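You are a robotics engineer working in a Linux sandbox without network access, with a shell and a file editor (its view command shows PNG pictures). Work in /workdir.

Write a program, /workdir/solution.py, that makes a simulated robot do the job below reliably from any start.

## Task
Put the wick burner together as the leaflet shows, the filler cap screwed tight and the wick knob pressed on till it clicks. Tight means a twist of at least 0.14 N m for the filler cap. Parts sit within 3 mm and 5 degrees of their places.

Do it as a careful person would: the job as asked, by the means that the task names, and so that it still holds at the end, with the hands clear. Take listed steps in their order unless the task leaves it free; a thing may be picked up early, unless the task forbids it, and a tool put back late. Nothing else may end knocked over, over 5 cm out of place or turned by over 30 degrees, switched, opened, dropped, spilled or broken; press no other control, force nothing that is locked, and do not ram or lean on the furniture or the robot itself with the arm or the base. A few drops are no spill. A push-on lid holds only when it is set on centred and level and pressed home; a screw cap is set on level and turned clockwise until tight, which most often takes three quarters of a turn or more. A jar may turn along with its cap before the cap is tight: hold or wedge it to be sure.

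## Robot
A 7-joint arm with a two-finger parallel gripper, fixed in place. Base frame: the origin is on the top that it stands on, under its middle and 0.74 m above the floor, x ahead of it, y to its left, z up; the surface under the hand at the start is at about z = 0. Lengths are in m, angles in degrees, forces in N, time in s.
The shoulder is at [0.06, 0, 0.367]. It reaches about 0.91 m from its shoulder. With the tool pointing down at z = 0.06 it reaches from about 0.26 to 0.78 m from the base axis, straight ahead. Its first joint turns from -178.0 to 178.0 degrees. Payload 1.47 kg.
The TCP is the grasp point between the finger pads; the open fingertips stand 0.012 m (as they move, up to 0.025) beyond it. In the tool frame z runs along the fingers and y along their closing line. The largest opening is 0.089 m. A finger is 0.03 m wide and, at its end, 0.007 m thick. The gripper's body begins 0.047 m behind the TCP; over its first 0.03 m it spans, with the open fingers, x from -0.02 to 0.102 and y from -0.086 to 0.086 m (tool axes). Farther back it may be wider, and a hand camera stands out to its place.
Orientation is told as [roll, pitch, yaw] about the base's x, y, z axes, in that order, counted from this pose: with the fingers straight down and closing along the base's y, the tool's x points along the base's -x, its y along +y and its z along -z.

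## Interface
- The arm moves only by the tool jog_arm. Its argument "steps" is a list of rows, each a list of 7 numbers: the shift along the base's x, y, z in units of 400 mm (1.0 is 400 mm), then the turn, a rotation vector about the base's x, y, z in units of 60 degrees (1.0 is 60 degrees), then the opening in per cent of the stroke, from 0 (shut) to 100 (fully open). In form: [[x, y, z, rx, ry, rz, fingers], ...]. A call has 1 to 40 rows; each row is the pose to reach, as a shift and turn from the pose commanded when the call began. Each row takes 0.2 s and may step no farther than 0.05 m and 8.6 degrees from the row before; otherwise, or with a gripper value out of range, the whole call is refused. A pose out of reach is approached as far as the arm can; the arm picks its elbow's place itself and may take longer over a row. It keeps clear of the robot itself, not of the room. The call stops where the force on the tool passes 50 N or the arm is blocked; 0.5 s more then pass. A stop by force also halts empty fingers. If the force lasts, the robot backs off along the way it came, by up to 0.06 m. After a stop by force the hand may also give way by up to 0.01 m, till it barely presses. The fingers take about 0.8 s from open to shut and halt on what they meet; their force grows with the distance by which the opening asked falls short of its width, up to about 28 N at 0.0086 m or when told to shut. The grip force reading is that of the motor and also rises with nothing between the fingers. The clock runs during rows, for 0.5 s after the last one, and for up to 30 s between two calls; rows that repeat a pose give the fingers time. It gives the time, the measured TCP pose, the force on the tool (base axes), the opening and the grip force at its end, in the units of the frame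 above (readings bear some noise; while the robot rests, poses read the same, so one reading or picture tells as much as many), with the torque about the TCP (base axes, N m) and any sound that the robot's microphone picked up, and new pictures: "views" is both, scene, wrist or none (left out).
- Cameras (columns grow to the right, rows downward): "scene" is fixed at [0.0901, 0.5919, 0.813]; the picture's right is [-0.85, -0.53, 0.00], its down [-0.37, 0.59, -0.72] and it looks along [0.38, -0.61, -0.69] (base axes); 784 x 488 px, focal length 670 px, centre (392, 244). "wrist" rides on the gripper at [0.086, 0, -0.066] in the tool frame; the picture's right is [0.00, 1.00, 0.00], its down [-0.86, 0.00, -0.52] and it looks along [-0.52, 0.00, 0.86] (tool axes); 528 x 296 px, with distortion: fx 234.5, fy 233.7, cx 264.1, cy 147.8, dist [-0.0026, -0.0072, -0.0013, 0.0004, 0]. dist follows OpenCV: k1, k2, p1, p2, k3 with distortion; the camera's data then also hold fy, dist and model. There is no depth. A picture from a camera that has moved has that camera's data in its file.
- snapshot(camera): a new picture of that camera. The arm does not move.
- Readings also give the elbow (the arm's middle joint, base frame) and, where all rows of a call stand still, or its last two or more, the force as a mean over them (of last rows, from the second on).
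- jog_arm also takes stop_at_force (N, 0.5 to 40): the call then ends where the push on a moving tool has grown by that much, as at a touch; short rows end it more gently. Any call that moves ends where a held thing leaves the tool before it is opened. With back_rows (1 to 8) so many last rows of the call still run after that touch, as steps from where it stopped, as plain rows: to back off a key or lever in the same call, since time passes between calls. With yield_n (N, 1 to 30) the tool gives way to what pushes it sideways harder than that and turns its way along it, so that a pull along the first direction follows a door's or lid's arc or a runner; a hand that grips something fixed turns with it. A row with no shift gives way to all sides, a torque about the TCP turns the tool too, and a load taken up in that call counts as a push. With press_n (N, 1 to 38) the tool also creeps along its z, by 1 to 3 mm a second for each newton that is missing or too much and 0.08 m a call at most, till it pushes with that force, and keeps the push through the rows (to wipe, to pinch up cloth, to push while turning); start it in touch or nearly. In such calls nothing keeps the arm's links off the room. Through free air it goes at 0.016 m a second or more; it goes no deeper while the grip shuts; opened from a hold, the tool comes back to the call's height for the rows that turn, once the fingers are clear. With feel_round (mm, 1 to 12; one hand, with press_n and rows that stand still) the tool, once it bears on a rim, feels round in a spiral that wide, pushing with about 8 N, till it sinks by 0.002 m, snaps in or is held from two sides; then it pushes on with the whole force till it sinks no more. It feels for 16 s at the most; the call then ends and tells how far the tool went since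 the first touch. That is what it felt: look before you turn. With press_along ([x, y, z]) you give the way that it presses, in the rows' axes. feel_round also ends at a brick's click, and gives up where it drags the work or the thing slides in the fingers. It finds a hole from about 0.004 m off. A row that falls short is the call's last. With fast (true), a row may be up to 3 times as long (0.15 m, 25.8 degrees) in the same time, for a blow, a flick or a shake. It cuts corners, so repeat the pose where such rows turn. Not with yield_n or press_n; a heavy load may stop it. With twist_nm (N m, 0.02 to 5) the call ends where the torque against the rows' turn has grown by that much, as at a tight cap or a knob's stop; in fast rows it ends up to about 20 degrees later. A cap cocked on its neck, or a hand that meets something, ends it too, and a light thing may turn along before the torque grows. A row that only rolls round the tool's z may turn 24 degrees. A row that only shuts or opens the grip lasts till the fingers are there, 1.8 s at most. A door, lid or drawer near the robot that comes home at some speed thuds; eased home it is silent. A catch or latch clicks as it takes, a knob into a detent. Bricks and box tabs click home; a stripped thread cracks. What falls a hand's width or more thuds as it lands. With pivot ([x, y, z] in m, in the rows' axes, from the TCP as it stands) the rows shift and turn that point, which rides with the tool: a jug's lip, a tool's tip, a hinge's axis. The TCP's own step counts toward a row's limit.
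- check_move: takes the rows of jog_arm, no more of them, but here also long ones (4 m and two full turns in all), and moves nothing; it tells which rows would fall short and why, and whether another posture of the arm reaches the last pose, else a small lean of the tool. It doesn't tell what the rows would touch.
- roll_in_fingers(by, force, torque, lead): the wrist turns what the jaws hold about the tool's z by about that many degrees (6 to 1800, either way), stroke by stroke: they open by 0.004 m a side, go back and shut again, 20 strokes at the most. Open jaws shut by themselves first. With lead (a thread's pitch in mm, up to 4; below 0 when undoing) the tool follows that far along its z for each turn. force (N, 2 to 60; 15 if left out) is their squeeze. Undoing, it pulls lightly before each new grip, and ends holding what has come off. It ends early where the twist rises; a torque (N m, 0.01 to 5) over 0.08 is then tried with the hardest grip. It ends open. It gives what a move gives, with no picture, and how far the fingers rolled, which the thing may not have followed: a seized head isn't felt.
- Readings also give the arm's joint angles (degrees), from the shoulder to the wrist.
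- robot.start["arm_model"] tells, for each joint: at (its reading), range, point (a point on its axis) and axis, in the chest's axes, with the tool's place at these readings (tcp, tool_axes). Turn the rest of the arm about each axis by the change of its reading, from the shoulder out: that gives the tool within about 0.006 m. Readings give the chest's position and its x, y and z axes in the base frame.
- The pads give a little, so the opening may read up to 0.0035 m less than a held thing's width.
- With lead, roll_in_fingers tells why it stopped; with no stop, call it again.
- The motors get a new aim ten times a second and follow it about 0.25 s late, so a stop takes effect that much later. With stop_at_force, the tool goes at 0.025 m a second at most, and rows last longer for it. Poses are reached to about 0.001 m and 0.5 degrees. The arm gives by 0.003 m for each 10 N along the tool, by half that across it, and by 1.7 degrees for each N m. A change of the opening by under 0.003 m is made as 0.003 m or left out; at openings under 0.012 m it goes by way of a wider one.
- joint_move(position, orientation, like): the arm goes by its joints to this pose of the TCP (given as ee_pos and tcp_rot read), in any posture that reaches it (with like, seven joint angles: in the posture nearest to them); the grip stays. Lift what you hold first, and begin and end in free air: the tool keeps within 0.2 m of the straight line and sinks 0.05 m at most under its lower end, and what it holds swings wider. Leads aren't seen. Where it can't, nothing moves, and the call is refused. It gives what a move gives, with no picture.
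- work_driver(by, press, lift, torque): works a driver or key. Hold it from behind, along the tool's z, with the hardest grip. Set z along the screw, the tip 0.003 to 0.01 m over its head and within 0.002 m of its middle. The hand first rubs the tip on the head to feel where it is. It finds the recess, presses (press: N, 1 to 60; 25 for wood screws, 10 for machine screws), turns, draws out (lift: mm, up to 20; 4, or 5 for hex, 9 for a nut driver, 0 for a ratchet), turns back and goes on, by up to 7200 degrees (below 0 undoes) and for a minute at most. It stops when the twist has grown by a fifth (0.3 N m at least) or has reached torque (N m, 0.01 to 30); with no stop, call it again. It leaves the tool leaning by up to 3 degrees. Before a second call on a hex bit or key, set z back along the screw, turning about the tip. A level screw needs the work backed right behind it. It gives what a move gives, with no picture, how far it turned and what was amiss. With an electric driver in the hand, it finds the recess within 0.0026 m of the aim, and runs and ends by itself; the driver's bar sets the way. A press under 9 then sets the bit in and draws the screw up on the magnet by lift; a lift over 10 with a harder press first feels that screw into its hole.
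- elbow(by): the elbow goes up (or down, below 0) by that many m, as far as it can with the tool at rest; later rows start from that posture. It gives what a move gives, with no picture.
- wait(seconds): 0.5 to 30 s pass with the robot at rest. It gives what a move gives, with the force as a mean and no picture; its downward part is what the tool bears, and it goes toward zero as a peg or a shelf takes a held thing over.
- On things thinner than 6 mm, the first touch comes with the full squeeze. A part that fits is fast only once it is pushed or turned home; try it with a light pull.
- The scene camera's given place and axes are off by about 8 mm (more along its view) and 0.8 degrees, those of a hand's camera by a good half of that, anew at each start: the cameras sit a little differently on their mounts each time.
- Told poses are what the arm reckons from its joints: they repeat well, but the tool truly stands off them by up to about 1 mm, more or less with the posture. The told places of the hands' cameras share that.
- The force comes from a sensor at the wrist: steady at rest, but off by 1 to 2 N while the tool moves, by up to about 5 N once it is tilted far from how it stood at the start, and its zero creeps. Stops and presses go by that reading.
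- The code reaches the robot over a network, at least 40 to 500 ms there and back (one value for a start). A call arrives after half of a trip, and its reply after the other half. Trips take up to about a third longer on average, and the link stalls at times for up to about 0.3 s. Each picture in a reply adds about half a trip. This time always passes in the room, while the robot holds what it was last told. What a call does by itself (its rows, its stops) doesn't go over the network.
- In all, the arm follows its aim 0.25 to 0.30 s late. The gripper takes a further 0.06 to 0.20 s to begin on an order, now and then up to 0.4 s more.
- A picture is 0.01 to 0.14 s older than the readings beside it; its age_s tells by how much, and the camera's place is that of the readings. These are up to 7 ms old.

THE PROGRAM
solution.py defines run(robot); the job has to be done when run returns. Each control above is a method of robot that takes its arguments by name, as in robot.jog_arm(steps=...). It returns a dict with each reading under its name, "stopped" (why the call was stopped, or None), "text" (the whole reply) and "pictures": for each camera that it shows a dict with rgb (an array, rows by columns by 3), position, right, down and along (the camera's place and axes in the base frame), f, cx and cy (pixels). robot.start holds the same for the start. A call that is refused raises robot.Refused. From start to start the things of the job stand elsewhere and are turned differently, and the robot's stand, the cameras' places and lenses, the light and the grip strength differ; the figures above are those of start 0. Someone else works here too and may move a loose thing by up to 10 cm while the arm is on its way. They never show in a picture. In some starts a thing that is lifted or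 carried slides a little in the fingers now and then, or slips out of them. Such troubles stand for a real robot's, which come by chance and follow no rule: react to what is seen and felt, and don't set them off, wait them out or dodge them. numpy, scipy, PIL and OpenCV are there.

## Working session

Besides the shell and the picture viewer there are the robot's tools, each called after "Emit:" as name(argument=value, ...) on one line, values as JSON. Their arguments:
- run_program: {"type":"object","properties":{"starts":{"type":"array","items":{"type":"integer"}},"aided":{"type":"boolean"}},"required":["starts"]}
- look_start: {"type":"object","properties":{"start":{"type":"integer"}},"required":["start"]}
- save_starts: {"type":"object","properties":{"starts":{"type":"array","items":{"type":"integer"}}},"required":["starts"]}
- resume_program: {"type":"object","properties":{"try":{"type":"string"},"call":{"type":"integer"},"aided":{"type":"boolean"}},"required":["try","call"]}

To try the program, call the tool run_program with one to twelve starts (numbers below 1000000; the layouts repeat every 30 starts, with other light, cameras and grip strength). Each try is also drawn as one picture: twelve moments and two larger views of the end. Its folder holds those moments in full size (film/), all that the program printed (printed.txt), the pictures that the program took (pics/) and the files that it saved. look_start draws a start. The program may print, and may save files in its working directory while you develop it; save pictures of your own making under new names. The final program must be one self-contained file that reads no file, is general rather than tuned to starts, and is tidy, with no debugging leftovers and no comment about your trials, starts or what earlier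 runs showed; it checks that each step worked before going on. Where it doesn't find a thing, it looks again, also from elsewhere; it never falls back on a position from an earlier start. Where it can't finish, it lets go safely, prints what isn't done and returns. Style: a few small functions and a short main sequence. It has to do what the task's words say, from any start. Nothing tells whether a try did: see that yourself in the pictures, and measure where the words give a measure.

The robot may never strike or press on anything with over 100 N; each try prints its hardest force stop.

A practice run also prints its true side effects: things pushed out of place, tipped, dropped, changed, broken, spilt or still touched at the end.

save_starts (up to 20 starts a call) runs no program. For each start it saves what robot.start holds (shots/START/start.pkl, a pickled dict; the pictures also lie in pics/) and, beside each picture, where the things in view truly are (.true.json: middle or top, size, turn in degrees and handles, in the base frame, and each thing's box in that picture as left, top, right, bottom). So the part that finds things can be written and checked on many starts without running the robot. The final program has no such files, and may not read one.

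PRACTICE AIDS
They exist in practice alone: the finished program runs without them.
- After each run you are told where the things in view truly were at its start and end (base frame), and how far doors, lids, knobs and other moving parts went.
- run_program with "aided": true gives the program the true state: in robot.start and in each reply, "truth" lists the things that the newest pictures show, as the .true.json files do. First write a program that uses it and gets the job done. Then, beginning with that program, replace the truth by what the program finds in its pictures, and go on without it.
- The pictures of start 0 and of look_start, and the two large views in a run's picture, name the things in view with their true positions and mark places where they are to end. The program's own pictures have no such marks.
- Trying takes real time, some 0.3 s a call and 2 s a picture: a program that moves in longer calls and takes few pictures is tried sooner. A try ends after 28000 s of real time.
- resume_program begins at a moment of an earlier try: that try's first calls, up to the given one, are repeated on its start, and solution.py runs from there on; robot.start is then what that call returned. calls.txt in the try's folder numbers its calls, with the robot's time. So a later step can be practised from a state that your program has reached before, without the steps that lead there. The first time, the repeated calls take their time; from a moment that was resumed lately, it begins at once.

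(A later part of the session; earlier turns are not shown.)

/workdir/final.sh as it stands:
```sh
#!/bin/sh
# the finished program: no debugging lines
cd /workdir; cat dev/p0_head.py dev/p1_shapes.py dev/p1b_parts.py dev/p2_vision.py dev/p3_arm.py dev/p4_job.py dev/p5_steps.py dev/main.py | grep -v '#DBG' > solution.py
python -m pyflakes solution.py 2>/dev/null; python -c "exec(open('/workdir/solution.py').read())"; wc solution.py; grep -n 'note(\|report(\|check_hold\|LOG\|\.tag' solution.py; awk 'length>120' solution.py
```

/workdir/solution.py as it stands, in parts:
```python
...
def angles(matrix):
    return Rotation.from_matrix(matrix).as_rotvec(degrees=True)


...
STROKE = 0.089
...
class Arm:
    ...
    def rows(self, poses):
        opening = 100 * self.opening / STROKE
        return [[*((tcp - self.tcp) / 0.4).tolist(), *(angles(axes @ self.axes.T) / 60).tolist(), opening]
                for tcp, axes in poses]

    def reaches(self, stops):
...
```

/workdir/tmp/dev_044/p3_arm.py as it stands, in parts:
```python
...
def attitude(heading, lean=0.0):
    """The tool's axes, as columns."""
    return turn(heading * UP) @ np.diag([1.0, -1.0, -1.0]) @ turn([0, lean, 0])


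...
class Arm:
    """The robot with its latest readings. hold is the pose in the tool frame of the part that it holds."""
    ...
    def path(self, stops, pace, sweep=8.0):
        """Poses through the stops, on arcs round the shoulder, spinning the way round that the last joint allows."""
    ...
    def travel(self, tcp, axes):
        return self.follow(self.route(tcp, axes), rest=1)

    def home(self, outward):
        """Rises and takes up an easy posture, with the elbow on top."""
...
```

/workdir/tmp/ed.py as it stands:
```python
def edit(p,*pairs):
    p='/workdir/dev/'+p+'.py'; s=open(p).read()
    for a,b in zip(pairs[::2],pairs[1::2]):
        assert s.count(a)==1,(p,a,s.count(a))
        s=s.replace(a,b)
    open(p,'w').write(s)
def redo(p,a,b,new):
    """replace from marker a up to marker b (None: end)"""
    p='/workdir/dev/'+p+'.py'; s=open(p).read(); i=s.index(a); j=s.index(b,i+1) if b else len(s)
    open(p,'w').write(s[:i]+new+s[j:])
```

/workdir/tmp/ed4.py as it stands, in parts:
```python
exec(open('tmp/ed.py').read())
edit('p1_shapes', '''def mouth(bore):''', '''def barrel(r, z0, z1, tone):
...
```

```bash
cd /workdir && ls runs | tail -15; ls runs/044_start187; grep -n "check_move" runs/044_start187/calls.txt | awk -F: '{print $1}' | tr '\n' ' ' | tail -c 600; echo; tail -150 runs/044_start187/calls.txt | cut -c1-150 | head -90
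```

```text
043_start20
043_start52
043_start7
044_start180
044_start181
044_start182
044_start183
044_start184
044_start185
044_start186
044_start187
044_start188
044_start189
044_start190
044_start191
calls.txt
film
film.png
log.pkl
moves.txt
notes.txt
pics
printed.txt
solution.py
32 35 36 40 41 44 47 50 54 58 63 66 75 79 93 96 105 108 121 124 133 137 153 156 165 169 182 185 194 198 214 217 226 230 246 250 260 271 275 285 288 381 384 385 386 387 388 389 390 391 392 393 396 408 418 421 430 441 444 453 456 469 486 489 498 502 515 518 527 531 544 547 556 560 573 577 586 590 603 607 608 609 610 615 619 627 630 639 643 
508 1108.8 s jog_arm
509 1110.5 s jog_arm
510 1112.2 s jog_arm
511 1113.9 s jog_arm
512 1115.4 s jog_arm
513 1115.8 s snapshot
514 1118.7 s jog_arm
515 1119.2 s check_move
516 1123.1 s jog_arm
517 1123.6 s snapshot
518 1126.9 s check_move
519 1130.4 s jog_arm
520 1130.8 s snapshot
521 1132.5 s jog_arm
522 1135.4 s jog_arm
523 1137.3 s jog_arm
524 1139.0 s jog_arm
525 1140.5 s jog_arm
526 1140.9 s snapshot
527 1141.5 s check_move
528 1146.0 s jog_arm
529 1147.8 s jog_arm
530 1148.2 s snapshot
531 1149.1 s check_move
532 1153.0 s jog_arm
533 1153.3 s snapshot
534 1155.6 s jog_arm
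535 1156.0 s snapshot
536 1159.2 s jog_arm
537 1166.2 s jog_arm
538 1167.9 s jog_arm
539 1169.8 s jog_arm
540 1171.6 s jog_arm
541 1173.3 s jog_arm
542 1173.7 s snapshot
543 1176.4 s jog_arm
544 1176.8 s check_move
545 1180.4 s jog_arm
546 1180.8 s snapshot
547 1182.4 s check_move
548 1186.9 s jog_arm
549 1187.3 s snapshot
550 1188.8 s jog_arm
551 1192.0 s jog_arm
552 1193.9 s jog_arm
553 1195.6 s jog_arm
554 1197.1 s jog_arm
555 1197.5 s snapshot
556 1198.1 s check_move
557 1202.7 s jog_arm
558 1204.8 s jog_arm
559 1205.1 s snapshot
560 1206.0 s check_move
561 1209.3 s jog_arm
562 1209.7 s snapshot
563 1212.2 s jog_arm
564 1212.7 s snapshot
565 1214.9 s jog_arm
566 1218.8 s jog_arm
567 1220.6 s jog_arm
568 1222.3 s jog_arm
569 1224.0 s jog_arm
570 1225.5 s jog_arm
571 1226.0 s snapshot
572 1228.5 s jog_arm
573 1229.0 s check_move
574 1233.7 s jog_arm
575 1235.0 s jog_arm
576 1235.4 s snapshot
577 1238.2 s check_move
578 1242.7 s jog_arm
579 1243.1 s snapshot
580 1244.8 s jog_arm
581 1247.9 s jog_arm
582 1249.8 s jog_arm
583 1251.5 s jog_arm
584 1253.1 s jog_arm
585 1253.5 s snapshot
586 1254.2 s check_move
587 1258.8 s jog_arm
588 1261.5 s jog_arm
589 1261.9 s snapshot
590 1262.8 s check_move
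591 1267.1 s jog_arm
592 1267.5 s snapshot
593 1269.6 s jog_arm
594 1270.0 s snapshot
595 1273.8 s jog_arm
596 1279.4 s jog_arm
597 1281.2 s jog_arm
```

```bash
cd /workdir && cat dev/p1_shapes.py dev/p1b_parts.py dev/p2_vision.py
```

```text
# ---------------------------------------------------------------- the things' shapes

# A solid is an upright cylinder or tube. An edge gives, for a place of the eye, points on it with their directions
# along it and outward, and the tone of which its inner side has more. A shape is searched for in steps of pitch and,
# over the period in which it repeats itself, of swing. The solids of a rough shape only enclose it.
Solid = namedtuple("Solid", "r z0 z1 at bore", defaults=(np.zeros(3), 0.0))
Shape = namedtuple("Shape", "solids edges pitch period swing rough", defaults=(0.004, 1, 1, False))
# A tone weighs a picture's red, green, blue and grain.
LIGHT, BRASS, RED, GRAIN = np.array([[1 / 3, 1 / 3, 1 / 3, 0], [0.5, 0.3, -0.8, 0], [1, -1, 0, 0], [0, 0, 0, 1]])
DARK, GREEN = -LIGHT, -RED
STEEL, IRON, MESH = LIGHT / 2 - BRASS, DARK / 4 - BRASS, GRAIN / 5 - 2 * BRASS


def rim(r, z, tone, half=0, at=np.zeros(3)):
    """A level circle; half keeps the part that faces the eye (1) or faces away (-1)."""
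    outward = polar(1, np.linspace(0, 360, int(16 + 800 * r), endpoint=False))
    points = at + r * outward + z * UP
    along, tones = np.cross(UP, outward), np.tile(tone, (len(points), 1))

    def edge(eye):
        keep = half * ((eye - points) * outward).sum(1) >= 0
        return points[keep], along[keep], outward[keep], tones[keep]
    return edge


def line(start, end, outward, tone):
    count = int(3 + 150 * np.linalg.norm(end - start))
    along = (end - start) / np.linalg.norm(end - start)
    return np.linspace(start, end, count), *(np.tile(v, (count, 1)) for v in (along, outward, tone))


def face(start, end, height, tone):
    """An upright face on the right of a line. Its lower edge shows if the eye sees the face, else its upper edge."""
    outward = polar(1, bearing(end - start) - 90)
    lower, upper = (line(start + z * UP, end + z * UP, outward, tone) for z in (0, height))
    return lambda eye: lower if (eye - start) @ outward > 0 else upper


def block(length, width, height, tone):
    corners = np.array([(1, 1, 0), (-1, 1, 0), (-1, -1, 0), (1, -1, 0)]) * [length, width, 0] / 2
    return [face(corners[k - 1], corners[k], height, tone) for k in range(4)]


def flanks(r, z0, z1, tone, at=np.zeros(3)):
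    """The two lines that bound an upright cylinder."""
    def edge(eye):
        spread = np.degrees(np.arccos(r / max(r, apart(eye, at))))
        sides = polar(1, bearing(eye - at) + np.array([-spread, spread]))
        lines = [line(at + r * side + z0 * UP, at + r * side + z1 * UP, side, tone) for side in sides]
        return [np.concatenate(part)[:None if spread else 0] for part in zip(*lines)]
    return edge


def contour(profile, tone):
    """The outline of a convex turned part whose corners have these radii and heights."""
    corners = np.vstack([polar(r, np.arange(0, 360, 10), z) for r, z in profile])
    middle, shares = corners.mean(0), np.arange(40) / 40

    def edge(eye):
        flat = (corners - eye) @ null_space([middle - eye]) / ((corners - eye) @ (middle - eye))[:, None]
        ring = cv2.convexHull(np.float32(flat), returnPoints=False).ravel()
        way = apart(flat[ring], flat[np.roll(ring, 1)]).cumsum()
        points, ahead = (np.transpose([np.interp(shares + step, way / way[-1], x, period=1) for x in corners[ring].T])
                         for step in (0, 0.005))
        return points, ahead - points, points - middle, np.tile(tone, (len(points), 1))
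    return edge


def barrel(r, z0, z1, tone):
    return contour([(r, z0), (r, z1)], tone)


def mouth(bore):
    """The dark hole in a part's foot, which shows only from below."""
    hole = rim(bore, 0, DARK)
    return lambda eye: [values[:None if eye[2] < -0.3 * apart(eye, UP) else 0] for values in hole(eye)]


def blade(angle, r, z, tone):
    """The two faces of an arm of the pan support."""
    ends, beside = polar(np.array([r, 0.066]), angle, z), polar(0.00275, angle - 90)
    return [face(*(ends + beside), 0.0106, tone), face(*(ends[::-1] - beside), 0.0106, tone)]


def moved(edge, pose):
    axes = turn(pose[3:])

    def moved_edge(eye):
        points, along, outward, tones = edge((eye - pose[:3]) @ axes)
        return points @ axes.T + pose[:3], along @ axes.T, outward @ axes.T, tones
    return moved_edge


def solids_at(shape, pose):
    return [s._replace(at=placed(s.at, pose) * [1, 1, 0], z0=s.z0 + pose[2], z1=s.z1 + pose[2]) for s in shape.solids]


def sleeve(r, bore, height):
    return Shape([Solid(r, 0, height, bore=bore)],
                 [rim(r, height, STEEL), rim(bore, height, DARK - STEEL), flanks(r, 0.01, height - 0.005, DARK),
                  rim(r, 0, DARK, 1)], 0.003)


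def knob(tone):
    return Shape([Solid(0.0128, 0, 0.021)], [contour(KNOB, tone)], rough=True)


def spreader(tone, z=0.0052):
    return Shape([Solid(0.0271, z, z + 0.0036), Solid(0.0105, 0.01, 0.024)],
                 [rim(0.0271, z + 0.0036, tone, -1), rim(0.0271, z, tone, 1)])


def support(tone, z=0.0):
    top = z + 0.0112
    blades = [edge for way in range(0, 360, 60) for edge in blade(way, 0.041 if way % 120 else 0.054, 0.0147 - z, tone)]
    return Shape([Solid(0.0762, z, top, bore=0.0698), *(Solid(0.0086, z, top, at) for at in POSTS)],
                 [rim(0.0762, top, tone, -1), rim(0.0762, z, tone, 1), rim(0.0698, top, -tone, 1),
                  rim(0.0698, z, -tone, -1), *blades, *(rim(0.0086, top + 0.0008, tone, -1, at) for at in POSTS)],
                 0.005, 120, 120)


KNOB = [(0.006, 0), (0.0116, 0.0037), (0.0127, 0.0178), (0.0098, 0.021)]
TUBES, POSTS = polar(0.033, np.arange(30, 360, 60)), polar(0.082, np.arange(60, 360, 120))
NECK, SPINDLE, THREAD = polar(0.086, 120), polar(0.086, 0), 0.006
DRUM = Shape([Solid(0.1046, 0, 0.0492)],
             [rim(0.1056, 0.0492, GREEN, -1), rim(0.1056, 0, GREEN, 1), flanks(0.1056, 0.005, 0.045, GREEN),
              rim(0.0564, 0.06, RED)], 0.012)
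TANK = Shape(
    [*DRUM.solids, Solid(0.056, 0, 0.0655, bore=0.0464), Solid(0.0182, 0, 0.068),
     Solid(0.0097, 0, 0.0643, NECK), Solid(0.003, 0, 0.07, SPINDLE),
     *(Solid(0.008, 0, 0.08, at) for at in TUBES), *(Solid(0.005, 0, 0.172, at) for at in POSTS)],
    [rim(0.1056, 0.0492, GREEN, -1), rim(0.0564, 0.0655, RED, -1), rim(0.0464, 0.0655, DARK, -1),
     rim(0.0182, 0.068, LIGHT), rim(0.0097, 0.0643, BRASS, -1, NECK), rim(0.0091, 0.0562, BRASS, 0, SPINDLE),
     *(rim(r, 0.08, tone, 0, at) for at in TUBES for r, tone in ((0.008, LIGHT), (0.005, DARK))),
     *(flanks(0.0049, 0.06, 0.155, DARK, at) for at in POSTS)], 0.005, 360, 360)

HOLES = np.array([(x, y, 0.004) for y in (-0.018, 0.018) for x in (-0.036, 0, 0.036)])
HOLDER = Shape([Solid(0.027, 0, 0.021, at * [1, 1, 0]) for at in HOLES],
               block(0.112, 0.076, 0.022, RED), 0.008, 180, 15)

SLOPE = np.array([0.0295, 0, 0.1325, 0, 63.2, 0])
DRAWINGS = [(-0.069, -0.157, 0.023), (0.023, -0.155, 0.025), (0.02, -0.053, 0.025), (0.015, 0.146, 0.027),
            (0.106, -0.154, 0.024), (0.1, -0.026, 0.034), (0.099, 0.126, 0.035)]
SHEET = Shape([], [moved(edge, SLOPE) for edge in block(0.297, 0.42, 0, STEEL)
                   + [rim(r, 0, DARK, 0, np.array([x, y, 0])) for x, y, r in DRAWINGS]], 0.02, 360, 15)
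LEAFLET = Shape([Solid(0.04, 0, z, np.array([0.064 - z / 2, y, 0]))
                 for y in np.linspace(-0.18, 0.18, 10) for z in np.linspace(0.004, 0.26, 7)], [])

WICK = Shape([Solid(0.0068, 0.018, 0.0316), Solid(0.0039, 0.03, 0.042)],
             [rim(0.0068, 0.0316, BRASS, -1), flanks(0.0068, 0.02, 0.0306, BRASS), rim(0.0068, 0.018, BRASS, 1),
              rim(0.0039, 0.0415, LIGHT, -1), flanks(0.0039, 0.034, 0.041, LIGHT)], 0.002)
CAP = Shape([Solid(0.0146, 0, 0.017)],
            [rim(0.0146, 0.017, BRASS, -1), rim(0.0146, 0.001, BRASS, 1), flanks(0.0146, 0.002, 0.015, BRASS)])
SHIELD = Shape([Solid(0.0619, 0, 0.098, bore=0.0586)],
               [rim(0.0619, 0.098, RED, -1), flanks(0.0613, 0.005, 0.093, RED), rim(0.0619, 0, RED, 1)], 0.008)

# A part is gripped with the fingertips at height tip, across its middle or at its wall, which has that radius, in
# any of the ways and up to play off centre; a leaning hand reaches ahead of the middle. It may turn out narrower than
# width by give. On the way down to its seat, its foot may come to rest on a ledge. A fallen part may be tipped to any
# of its ends by any of the tilts, over an edge that is brink from its middle; with no room for that, it is taken awry.
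Part = namedtuple("Part", "name shape tip width wall seat ledge ways play ahead give brink ends tilts hole awry",
                  defaults=(range(0, 360, 10), 0, 0.012, 0.004, 0, (), (), None, None))
PARTS = {part.name: part for part in [
    *(Part(f"wick {k + 1}", WICK, 0.020, 0.014, 0, at + 0.06 * UP, 0.08) for k, at in enumerate(TUBES)),
    Part("filler cap", CAP, 0.003, 0.030, 0, NECK + 0.059 * UP, 0.08, play=0.007),
    Part("wick knob", knob(IRON), 0.004, 0.026, 0, SPINDLE + 0.059 * UP, 0.07, play=0.007),
    Part("narrow sleeve", sleeve(0.0241, 0.0208, 0.072), 0.052, 0.048, 0, 0.058 * UP, 0.08),
    Part("wide sleeve", sleeve(0.0446, 0.0413, 0.0776), 0.061, 0.006, 0.0416, 0.058 * UP, 0.08),
    Part("flame spreader", spreader(IRON), 0.015, 0.021, 0, 0.123 * UP, 0.13),
    Part("wind shield", SHIELD, 0.081, 0.005, 0.0593, 0.052 * UP, 0.0655),
    Part("pan support", support(2 * IRON), 0.004, 0.026, 0.0627, 0.16 * UP, 0.172, (0, 120, 240))]}
WICKS = list(PARTS)[:6]
# Two parts stand out from the tank by other tones than from the table.
FITTED = {"wick knob": knob(RED + IRON), "flame spreader": spreader(LIGHT)}


def tippable(part, brink, height, ends=(1, -1), **changes):
    """A fallen part whose weight is at that height. It is tipped onto its next face, or at least past its balance."""
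    least = np.degrees(np.arctan2(brink, height)) + 18
    return part._replace(brink=brink, ends=ends, tilts=np.arange(90, min(least, 89), -8), **changes)


def overturned(name, shape, brink, **grip):
    """A flat part on its head. It is tipped past the vertical."""
    awry = PARTS[name]._replace(shape=shape, brink=brink, **grip)
    return [awry._replace(ends=(1, -1), tilts=(118, 110), awry=awry)]


def fallen(name, edges, ends, ahead, bore=0.0, tilt=90):
    """A round part on its side with its top towards y and, if it has a hole of that bore in its foot, on its head."""
    part = PARTS[name]
    r, height = part.shape.solids[0].r, part.shape.solids[-1].z1
    on_side = np.r_[r * UP - turn([-tilt, 0, 0]) @ UP * height / 2, -tilt, 0, 0]
    on_head, length = np.array([0, 0, height, 180, 0, 0]), np.hypot(2 * r, height)
    holes = [Shape([], [moved(mouth(bore), pose)]) if bore else None for pose in (on_side, on_head)]
    shape = Shape([Solid(length / 2, 0, 2 * r)], [moved(edge, on_side) for edge in edges],
                  0.004, 360 // len(ends), 20, True)
    lying = tippable(part, height / 2, r, ends, shape=shape, ways=(0, 180), hole=holes[0])
    width, ways = (length, range(0, 360, 30)) if length < 0.05 else (height, (90, 270))
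    awry = lying._replace(tip=max(r / 4, 2 * r - 0.025), width=width, wall=0, ways=ways, play=0.007, ahead=0,
                          give=width - 0.01, ends=())
    lying = lying._replace(tip=r - 0.022 if part.wall else r / 4, play=0 if part.wall else 0.007, ahead=ahead,
                           awry=awry if width < 0.08 else None)
    return [lying] + [tippable(part, r, height / 2, hole=holes[1])] * bool(bore)


STICK = [barrel(0.0045, 0, 0.018, BRASS), barrel(0.0068, 0.018, 0.0316, BRASS), barrel(0.0039, 0.0316, 0.042, STEEL)]
FALLEN = {name: fallen(name, *look) for name, *look in [
    *((wick, STICK, (1,), 0.009) for wick in WICKS),
    ("filler cap", [barrel(0.0146, 0, 0.017, BRASS)], (1,), 0, 0.0105),
    ("wick knob", [contour(KNOB, IRON)], (1,), 0, 0.0035, 78),
    ("narrow sleeve", [barrel(0.0241, 0, 0.072, MESH)], (1, -1), -0.03),
    ("wide sleeve", [barrel(0.0446, 0, 0.0776, MESH)], (1, -1), -0.062),
    ("wind shield", [barrel(0.0619, 0, 0.098, RED)], (1, -1), -0.08)]}
FALLEN["flame spreader"] = overturned("flame spreader", spreader(IRON, 0.0152), 0.04, tip=0.003, width=0.054, ahead=0)
FALLEN["pan support"] = overturned("pan support", support(2 * IRON, 0.0141), 0.08)
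# ---------------------------------------------------------------- seeing

def sample(image, pixels, mode):
    if not pixels.size:
        return np.zeros(pixels.shape[:2] + image.shape[2:])
    return cv2.remap(image, pixels.astype(np.float32), None, mode, borderMode=cv2.BORDER_REPLICATE)


class Shot:
    """A picture with its camera. mount is the camera's true offset: shift and turn in its own axes."""

    def __init__(self, picture, mount=np.zeros(6), masked=()):
        self.data, self.mount = picture, mount
        rgb = cv2.GaussianBlur(picture["rgb"].astype(np.float32), (0, 0), 0.6)
        grey = np.log(rgb.mean(-1) + 8)
        self.layers = np.dstack([rgb, 600 * cv2.blur(np.abs(grey - cv2.medianBlur(grey, 5)), (3, 3))])
        self.free = np.zeros(grey.shape, np.uint8)
        self.free[3:-3, 3:-3] = 1
        for corners in masked:
            self.mask(corners)

    def mask(self, corners):
        hull = cv2.convexHull(np.int32(self.project(corners).round()))
        cv2.fillConvexPoly(self.free, hull, 0)
        cv2.polylines(self.free, [hull], True, 0, 5)

    def without(self, solids, pose=np.zeros(6)):
        """A copy in which what the solids cover is masked."""
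        shot, around = copy(self), np.arange(0, 360, 15)
        shot.free = self.free.copy()
        for s in solids:
            for sector in around[:, None] + [0, 15] if s.bore else [around]:
                corners = np.vstack([polar(r, sector, z) for r in (s.bore, s.r) for z in (s.z0, s.z1)])
                shot.mask(placed(s.at + corners, pose))
        return shot

    def camera(self, mount=None):
        mount = self.mount if mount is None else mount
        axes = np.array([self.data[k] for k in ("right", "down", "along")]).T
        return self.data["position"] + axes @ mount[:3], axes @ turn(mount[3:])

    def project(self, points, mount=None):
        eye, axes = self.camera(mount)
        seen = (points - eye) @ axes
        x, y = np.moveaxis(np.clip(seen[..., :2] / np.maximum(seen[..., 2:], 1e-3), -1.6, 1.6), -1, 0)
        k1, k2, p1, p2, k3 = self.data.get("dist", np.zeros(5))
        r2 = x * x + y * y
        gain = 1 + r2 * (k1 + r2 * (k2 + r2 * k3))
        column = self.data["f"] * (x * gain + 2 * p1 * x * y + p2 * (r2 + 2 * x * x))
        row = self.data.get("fy", self.data["f"]) * (y * gain + p1 * (r2 + 2 * y * y) + 2 * p2 * x * y)
        return np.stack([column + self.data["cx"], row + self.data["cy"]], -1)

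    def colour(self, pixels):
        return sample(self.layers, pixels, cv2.INTER_LINEAR)

    def hue(self, pixels):
        colour = np.log(self.colour(pixels)[..., :3] + 8)
        return colour - colour.mean(-1, keepdims=True)

    def shows(self, pixels):
        return sample(self.free, pixels, cv2.INTER_NEAREST) > 0

    def covers(self, points):
        """Whether the points lie in the picture or near it."""
        return (np.abs(self.project(points) / self.free.shape[::-1] - 0.5) < 0.68).all(-1)

    def contrast(self, pixels, normals, tones, width):
        """How much more of its tone the inner side of each edge has, from -1 to 1."""
        step = np.log((self.colour(pixels - width * normals) + 8) / (self.colour(pixels + width * normals) + 8))
        return np.tanh((step * tones).sum(-1) / 0.15)


def hidden(points, eye, solids, margin=-3e-4):
    """Which points any of the solids, grown by the margin, hides from the eye."""
    if not solids:
        return np.zeros(len(points), bool)
    r, z0, z1, at, bore = (np.array(values) for values in zip(*solids))
    start, ray = points[:, None] - at, (eye - points)[:, None]
    low, high = np.sort([(z - start[..., 2]) / ray[..., 2] for z in (z0 - margin, z1 + margin)], 0).clip(0, 1)
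    nearest = (-(start * ray)[..., :2].sum(-1) / (ray[..., :2] ** 2).sum(-1)).clip(low, high)
    least, *ends = (apart(start, -along[..., None] * ray) for along in (nearest, low, high))
    return ((high > low) & (least < r + margin) & (np.maximum(*ends) > bore - margin)).any(1)


def outline(shape, pose, shot):
    """The edges that a shot shows of a shape: points in the shape's frame, outward normals in the picture, tones."""
    eye = (shot.camera()[0] - pose[:3]) @ turn(pose[3:])
    points, along, outward, tones = (np.concatenate(part) for part in zip(*(edge(eye) for edge in shape.edges)))
    pixels, ahead, beside = (shot.project(placed(points + 1e-4 * d, pose)) for d in (0, along, outward))
    normals = (ahead - pixels)[:, ::-1] * [1, -1]
    normals *= np.sign(((beside - pixels) * normals).sum(1, keepdims=True))
    normals /= np.linalg.norm(normals, axis=1, keepdims=True) + 1e-12
    clear = ~hidden(points + 0.001 * (eye - points) / np.linalg.norm(eye), eye, [] if shape.rough else shape.solids)
    return points[clear], normals[clear], tones[clear]


def match(shape, pose, shots, shifts=np.zeros((1, 3)), slack=0.0):
    """How well the shape's edges show, up to 1, at each shift from the pose, if they may be off by slack."""
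    total, weight = np.zeros((2, len(shifts)))
    for shot in shots:
        if shot.covers(pose[:3] + shifts).any():
            points, normals, tones = outline(shape, pose, shot)
            pixels = shot.project(placed(points, pose) + shifts[:, None])
            shown = shot.shows(pixels) / max(len(points), 1)
            width = 1.2 + slack * shot.data["f"] / np.linalg.norm(shot.camera()[0] - pose[:3])
            total += (shot.contrast(pixels, normals, tones, width) * shown).sum(1)
            weight += shown.sum(1)
    return total / (weight + 0.2 * len(shots))


def search(shape, shots, middle, span, step, yaws, merit=lambda places: 1):
    """Upright poses within span of middle at which the shape shows well, the best first. merit weighs places."""
    def grid(count, pitch):
        ticks = (np.arange(count) - (count - 1) / 2) * pitch
        return np.array([(x, y, 0) for x in ticks for y in ticks])

    tiles = int(np.ceil(span / min(15 * step, 0.1)))
    count = int(np.ceil(2 * span / step / tiles))
    shifts, found = grid(count, step), []
    for tile in middle[:3] + grid(tiles, count * step):
        weights = merit(tile + shifts)
        for yaw in yaws if np.max(weights) > 0.3 else ():
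            scores = weights * match(shape, upright(tile, yaw), shots, shifts, 0.4 * step)
            found.append((scores.max(), upright(tile + shifts[scores.argmax()], yaw)))
    return [pose for _, pose in sorted(found, key=first, reverse=True)]


def trace(shape, pose, shot, reach):
    """Pairs points of the shape's outline with the nearest fitting edge pixels within reach."""
    points, normals, tones = outline(shape, pose, shot)
    offsets = np.arange(-reach, reach + 0.1, 0.25)
    across = normals[:, None]
    pixels = shot.project(placed(points, pose))[:, None] + offsets[:, None] * across
    slope = np.linalg.norm((shot.colour(pixels - 0.6 * across) - shot.colour(pixels + 0.6 * across))[..., :3], axis=-1)
    peak = (slope[:, 1:-1] >= slope[:, :-2]) & (slope[:, 1:-1] > slope[:, 2:])
    fitting = shot.contrast(pixels, across, tones[:, None], 1.0) > 0.25
    merit = (slope * fitting * shot.shows(pixels) / (1 + (offsets / reach) ** 2))[:, 1:-1] * peak
    each, best = np.arange(len(points)), merit.argmax(1) + 1
    before, top, after = (slope[each, best + k] for k in (-1, 0, 1))
    nudge = 0.125 * (after - before) / np.maximum(2 * top - before - after, 1e-6)
    good = merit.max(1) > 3
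    return points[good], normals[good], (pixels[each, best] + nudge[:, None] * normals)[good]


def refine(shape, pose, shots, freedom, reaches=(4, 2.5, 1.5, 1.5)):
    """Fits the pose to the pictures. Each row of freedom is a way in which it may differ, at its likely size."""
    def changed(x):
        change = x @ freedom
        return np.r_[pose[:3] + change[:3], angles(turn(change[3:]) @ turn(pose[3:]))]

    def misfit(x):
        return np.concatenate([((shot.project(placed(points, changed(x))) - pixels) * normals).sum(1)
                               for shot, (points, normals, pixels) in zip(shots, pairs)] + [0.5 * x])

    x = np.zeros(len(freedom))
    for reach in reaches:
        pairs = [trace(shape, changed(x), shot, reach) for shot in shots]
        x = least_squares(misfit, x, loss="soft_l1", f_scale=0.2 * reach, xtol=1e-4).x
    return changed(x)


LEVEL = np.diag([0.01, 0.01, 0, 0, 0, 5])[[0, 1, 5]]
LOOSE = np.diag([0.01, 0.01, 0.01, 2, 2, 5])


def spot(shape, shots, near, span, swing=0):
    """The match and the upright pose of a shape whose pose is nearly known."""
    steps = int(min(swing, shape.period / 2) / 4)
    yaws = near[5] + 4 * np.arange(-steps, steps + 1)
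    poses = [refine(shape, pose, shots, LEVEL[:2 + (shape.period > 1)])
             for pose in search(shape, shots, near, span, 0.002, yaws)[:2]]
    return max([(match(shape, pose, shots)[0], pose) for pose in poses], key=first)


def find(shape, shots, near, span, merit=lambda places: 1, swing=180):
    """The match and the upright pose of a shape within span of a place and within swing of its turn."""
    turns = wrap(np.arange(0, shape.period, shape.swing), shape.period)
    yaws = near[5] + turns[np.abs(turns) <= swing]
    found = [spot(shape, shots, pose, shape.pitch, min(swing, 0.6 * shape.swing))
             for pose in search(shape, shots, near, span, shape.pitch, yaws, merit)[:4]]
    return max([(score * np.max(merit(pose[None, :3])), pose) for score, pose in found], key=first, default=(0, near))
```

```bash
cd /workdir && cat build.sh && cat > dev/e17.py <<'EOF'
def run(robot):
    arm = Arm(robot)
    arm.home(0)
    p = np.array([0.5, 0, 0.3])
    arm.travel(p, attitude(145))
    print(arm.reply["joint angles"])
    for h in (0, -30, -40, -60, -100, -140):
        poses = arm.path([(p, attitude(h))], 0.2, 45)
        rows = np.array(arm.rows(poses))
        print(h, "wrapped", robot.check_move(steps=rows.tolist())["text"][:200].replace("\n", " "))
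        last = np.zeros(3)
        for r in rows:
            v = r[3:6] * 60
            o = v * (1 - 360 / max(np.linalg.norm(v), 1e-9))
            last = min(v, o, key=lambda w: np.linalg.norm(w - last))
            r[3:6] = last / 60
        try:
            print(h, "unwrapped", np.round(rows[:, 5] * 60), robot.check_move(steps=rows.tolist())["text"][:200].replace("\n", " "))
        except robot.Refused as e:
            print("refused", e)
EOF
./build.sh e17; grep -n "check_move" runs/044_start187/moves.txt | tail -8 | cut -c1-400; grep -n "joint 7" runs/044_start187/notes.txt | head
```

```text
#!/bin/sh
cd /workdir; cat dev/p0_head.py dev/p1_shapes.py dev/p1b_parts.py dev/p2_vision.py dev/p3_arm.py dev/p4_job.py dev/p5_steps.py dev/devlog.py dev/${1:-main}.py > solution.py; python -m pyflakes solution.py 2>/dev/null; python -c "exec(open('/workdir/solution.py').read())"
13:#35 t98    ? row 6, 7, 8 (row 6: joint 7 at its end (1 is at the shoulder); short by 0.003 m and 11.0 deg
17:#40 t108    ? row 6, 7, 8, 9 (row 6: joint 7 at its end (1 is at the shoulder); short by 0.001 m and 83.0 
319:#607 t1297    ? row 6, 7, 8, 9 (row 6: joint 7 at its end (1 is at the shoulder); short by 0.002 m and 119.0
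320:#608 t1297    ? row 6, 7, 8, 9 (row 6: joint 7 at its end (1 is at the shoulder); short by 0.003 m and 117.0
321:#609 t1297    ? row 6, 7, 8, 9 (row 6: joint 7 at its end (1 is at the shoulder); short by 0.004 m and 114.0
322:#610 t1297    ? row 6, 7, 8, 9 (row 6: joint 7 at its end (1 is at the shoulder); short by 0.006 m and 111.0
```

Emit:
run_program(starts=[0])

```text
start 0: the program ran to its end; ended at 16 s after 17 calls; force stops 0; side effects: none; picture: runs/045_start0/film.png
truly, at the start (base frame, m): stove tank middle [0.501, -0.11, 0.086], turned 171.0 degrees; stove wick middle [0.367, 0.105, 0.025], turned -174.0 degrees; stove wick middle [0.331, 0.101, 0.025], turned -174.0 degrees; stove wick middle [0.295, 0.097, 0.025], turned -174.0 degrees; stove wick middle [0.371, 0.069, 0.025], turned -174.0 degrees; stove wick middle [0.335, 0.065, 0.025], turned -174.0 degrees; stove wick middle [0.299, 0.061, 0.025], turned -174.0 degrees; narrow burner sleeve middle [0.647, 0.085, 0.036], turned -175.0 degrees; flame spreader middle [0.733, 0.088, 0.012], turned -157.0 degrees; wide burner sleeve middle [0.687, -0.095, 0.039], turned -179.0 degrees; wind shield middle [0.258, -0.111, 0.049], turned 175.0 degrees; pan support middle [0.851, -0.244, 0.013], turned 164.0 degrees; filler cap middle [0.822, 0.021, 0.009], turned -162.0 degrees; wick knob middle [0.205, 0.031, 0.011], turned -149.0 degrees; wick holder middle [0.333, 0.083, 0.011], turned -174.0 degrees
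truly, at the end (base frame, m): stove tank middle [0.501, -0.11, 0.086], turned 171.0 degrees; stove wick middle [0.367, 0.105, 0.025], turned -174.0 degrees; stove wick middle [0.331, 0.101, 0.025], turned -174.0 degrees; stove wick middle [0.295, 0.097, 0.025], turned -174.0 degrees; stove wick middle [0.371, 0.069, 0.025], turned -174.0 degrees; stove wick middle [0.335, 0.065, 0.025], turned -174.0 degrees; stove wick middle [0.299, 0.061, 0.025], turned -174.0 degrees; narrow burner sleeve middle [0.647, 0.085, 0.036], turned -175.0 degrees; flame spreader middle [0.733, 0.088, 0.012], turned -157.0 degrees; wide burner sleeve middle [0.687, -0.095, 0.039], turned -179.0 degrees; wind shield middle [0.258, -0.111, 0.049], turned 175.0 degrees; pan support middle [0.851, -0.244, 0.013], turned 164.0 degrees; filler cap middle [0.822, 0.021, 0.009], turned -162.0 degrees; wick knob middle [0.205, 0.031, 0.011], turned -149.0 degrees; wick holder middle [0.333, 0.083, 0.011], turned -174.0 degrees; leaflet middle [0.359, -0.372, 0.133], turned 173.0 degrees
[8.5, -3.8, -8.4, 125.8, -0.3, 58.1, -144.6]
0 wrapped every row is in reach
0 unwrapped [ -36.  -72. -109. -145.] every row is in reach
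-30 wrapped every row is in reach
-30 unwrapped [ -44.  -87. -131. -175.] every row is in reach
-40 wrapped would fall short: row 5 (row 5: joint 7 at its end (1 is at the shoulder); short by 0.0 m and 90.0 degrees; another posture of the arm reaches the last pose)
-40 unwrapped [ -37.  -74. -111. -148. -185.] every row is in reach
-60 wrapped would fall short: row 5 (row 5: joint 7 at its end (1 is at the shoulder); short by 0.001 m and 70.0 degrees; another posture of the arm reaches the last pose)
-60 unwrapped [ -41.  -82. -123. -164. -205.] every row is in reach
-100 wrapped would fall short: row 5, 6 (row 5: joint 7 at its end (1 is at the shoulder); short by 0.0 m and 71.0 degrees; another posture of the arm reaches the last pose)
-100 unwrapped [ -41.  -82. -122. -163. -204. -245.] every row is in reach
-140 wrapped would fall short: row 5, 6, 7 (row 5: joint 7 at its end (1 is at the shoulder); short by 0.0 m and 71.0 degrees; another posture of the arm reaches the last pose)
-140 unwrapped [ -41.  -81. -122. -163. -203. -244. -285.] every row is in reach
```

```bash
cd /workdir && python - <<'EOF'
exec(open('tmp/ed.py').read())
edit('p3_arm', '''        opening = 100 * self.opening / STROKE
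        return [[*((tcp - self.tcp) / 0.4).tolist(), *(angles(axes @ self.axes.T) / 60).tolist(), opening]
                for tcp, axes in poses]
''', '''        """Rows through the poses. Their turn counts on past a half circle."""
        rows, turned = [], np.zeros(3)
        for tcp, axes in poses:
            short = angles(axes @ self.axes.T)
            past = short @ turned < 0 and np.linalg.norm(turned) > 90
            turned = short * (1 - 360 / np.linalg.norm(short)) if past else short
            rows.append([*((tcp - self.tcp) / 0.4).tolist(), *(turned / 60).tolist(), 100 * self.opening / STROKE])
        return rows
''')
EOF
./final.sh; sed -n '/def rows/,/def jog/p' solution.py
```

```text
 1375  8661 66487 solution.py
    def rows(self, poses):
        """Rows through the poses. Their turn counts on past a half circle."""
        rows, turned = [], np.zeros(3)
        for tcp, axes in poses:
            short = angles(axes @ self.axes.T)
            past = short @ turned < 0 and np.linalg.norm(turned) > 90
            turned = short * (1 - 360 / np.linalg.norm(short)) if past else short
            rows.append([*((tcp - self.tcp) / 0.4).tolist(), *(turned / 60).tolist(), 100 * self.opening / STROKE])
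        return rows

    def reaches(self, stops):
        text = self.robot.check_move(steps=self.rows(self.path(stops, 0.2, 45)))["text"]
        return "every row is in reach" in text

    def jog(self, poses, **feel):
```

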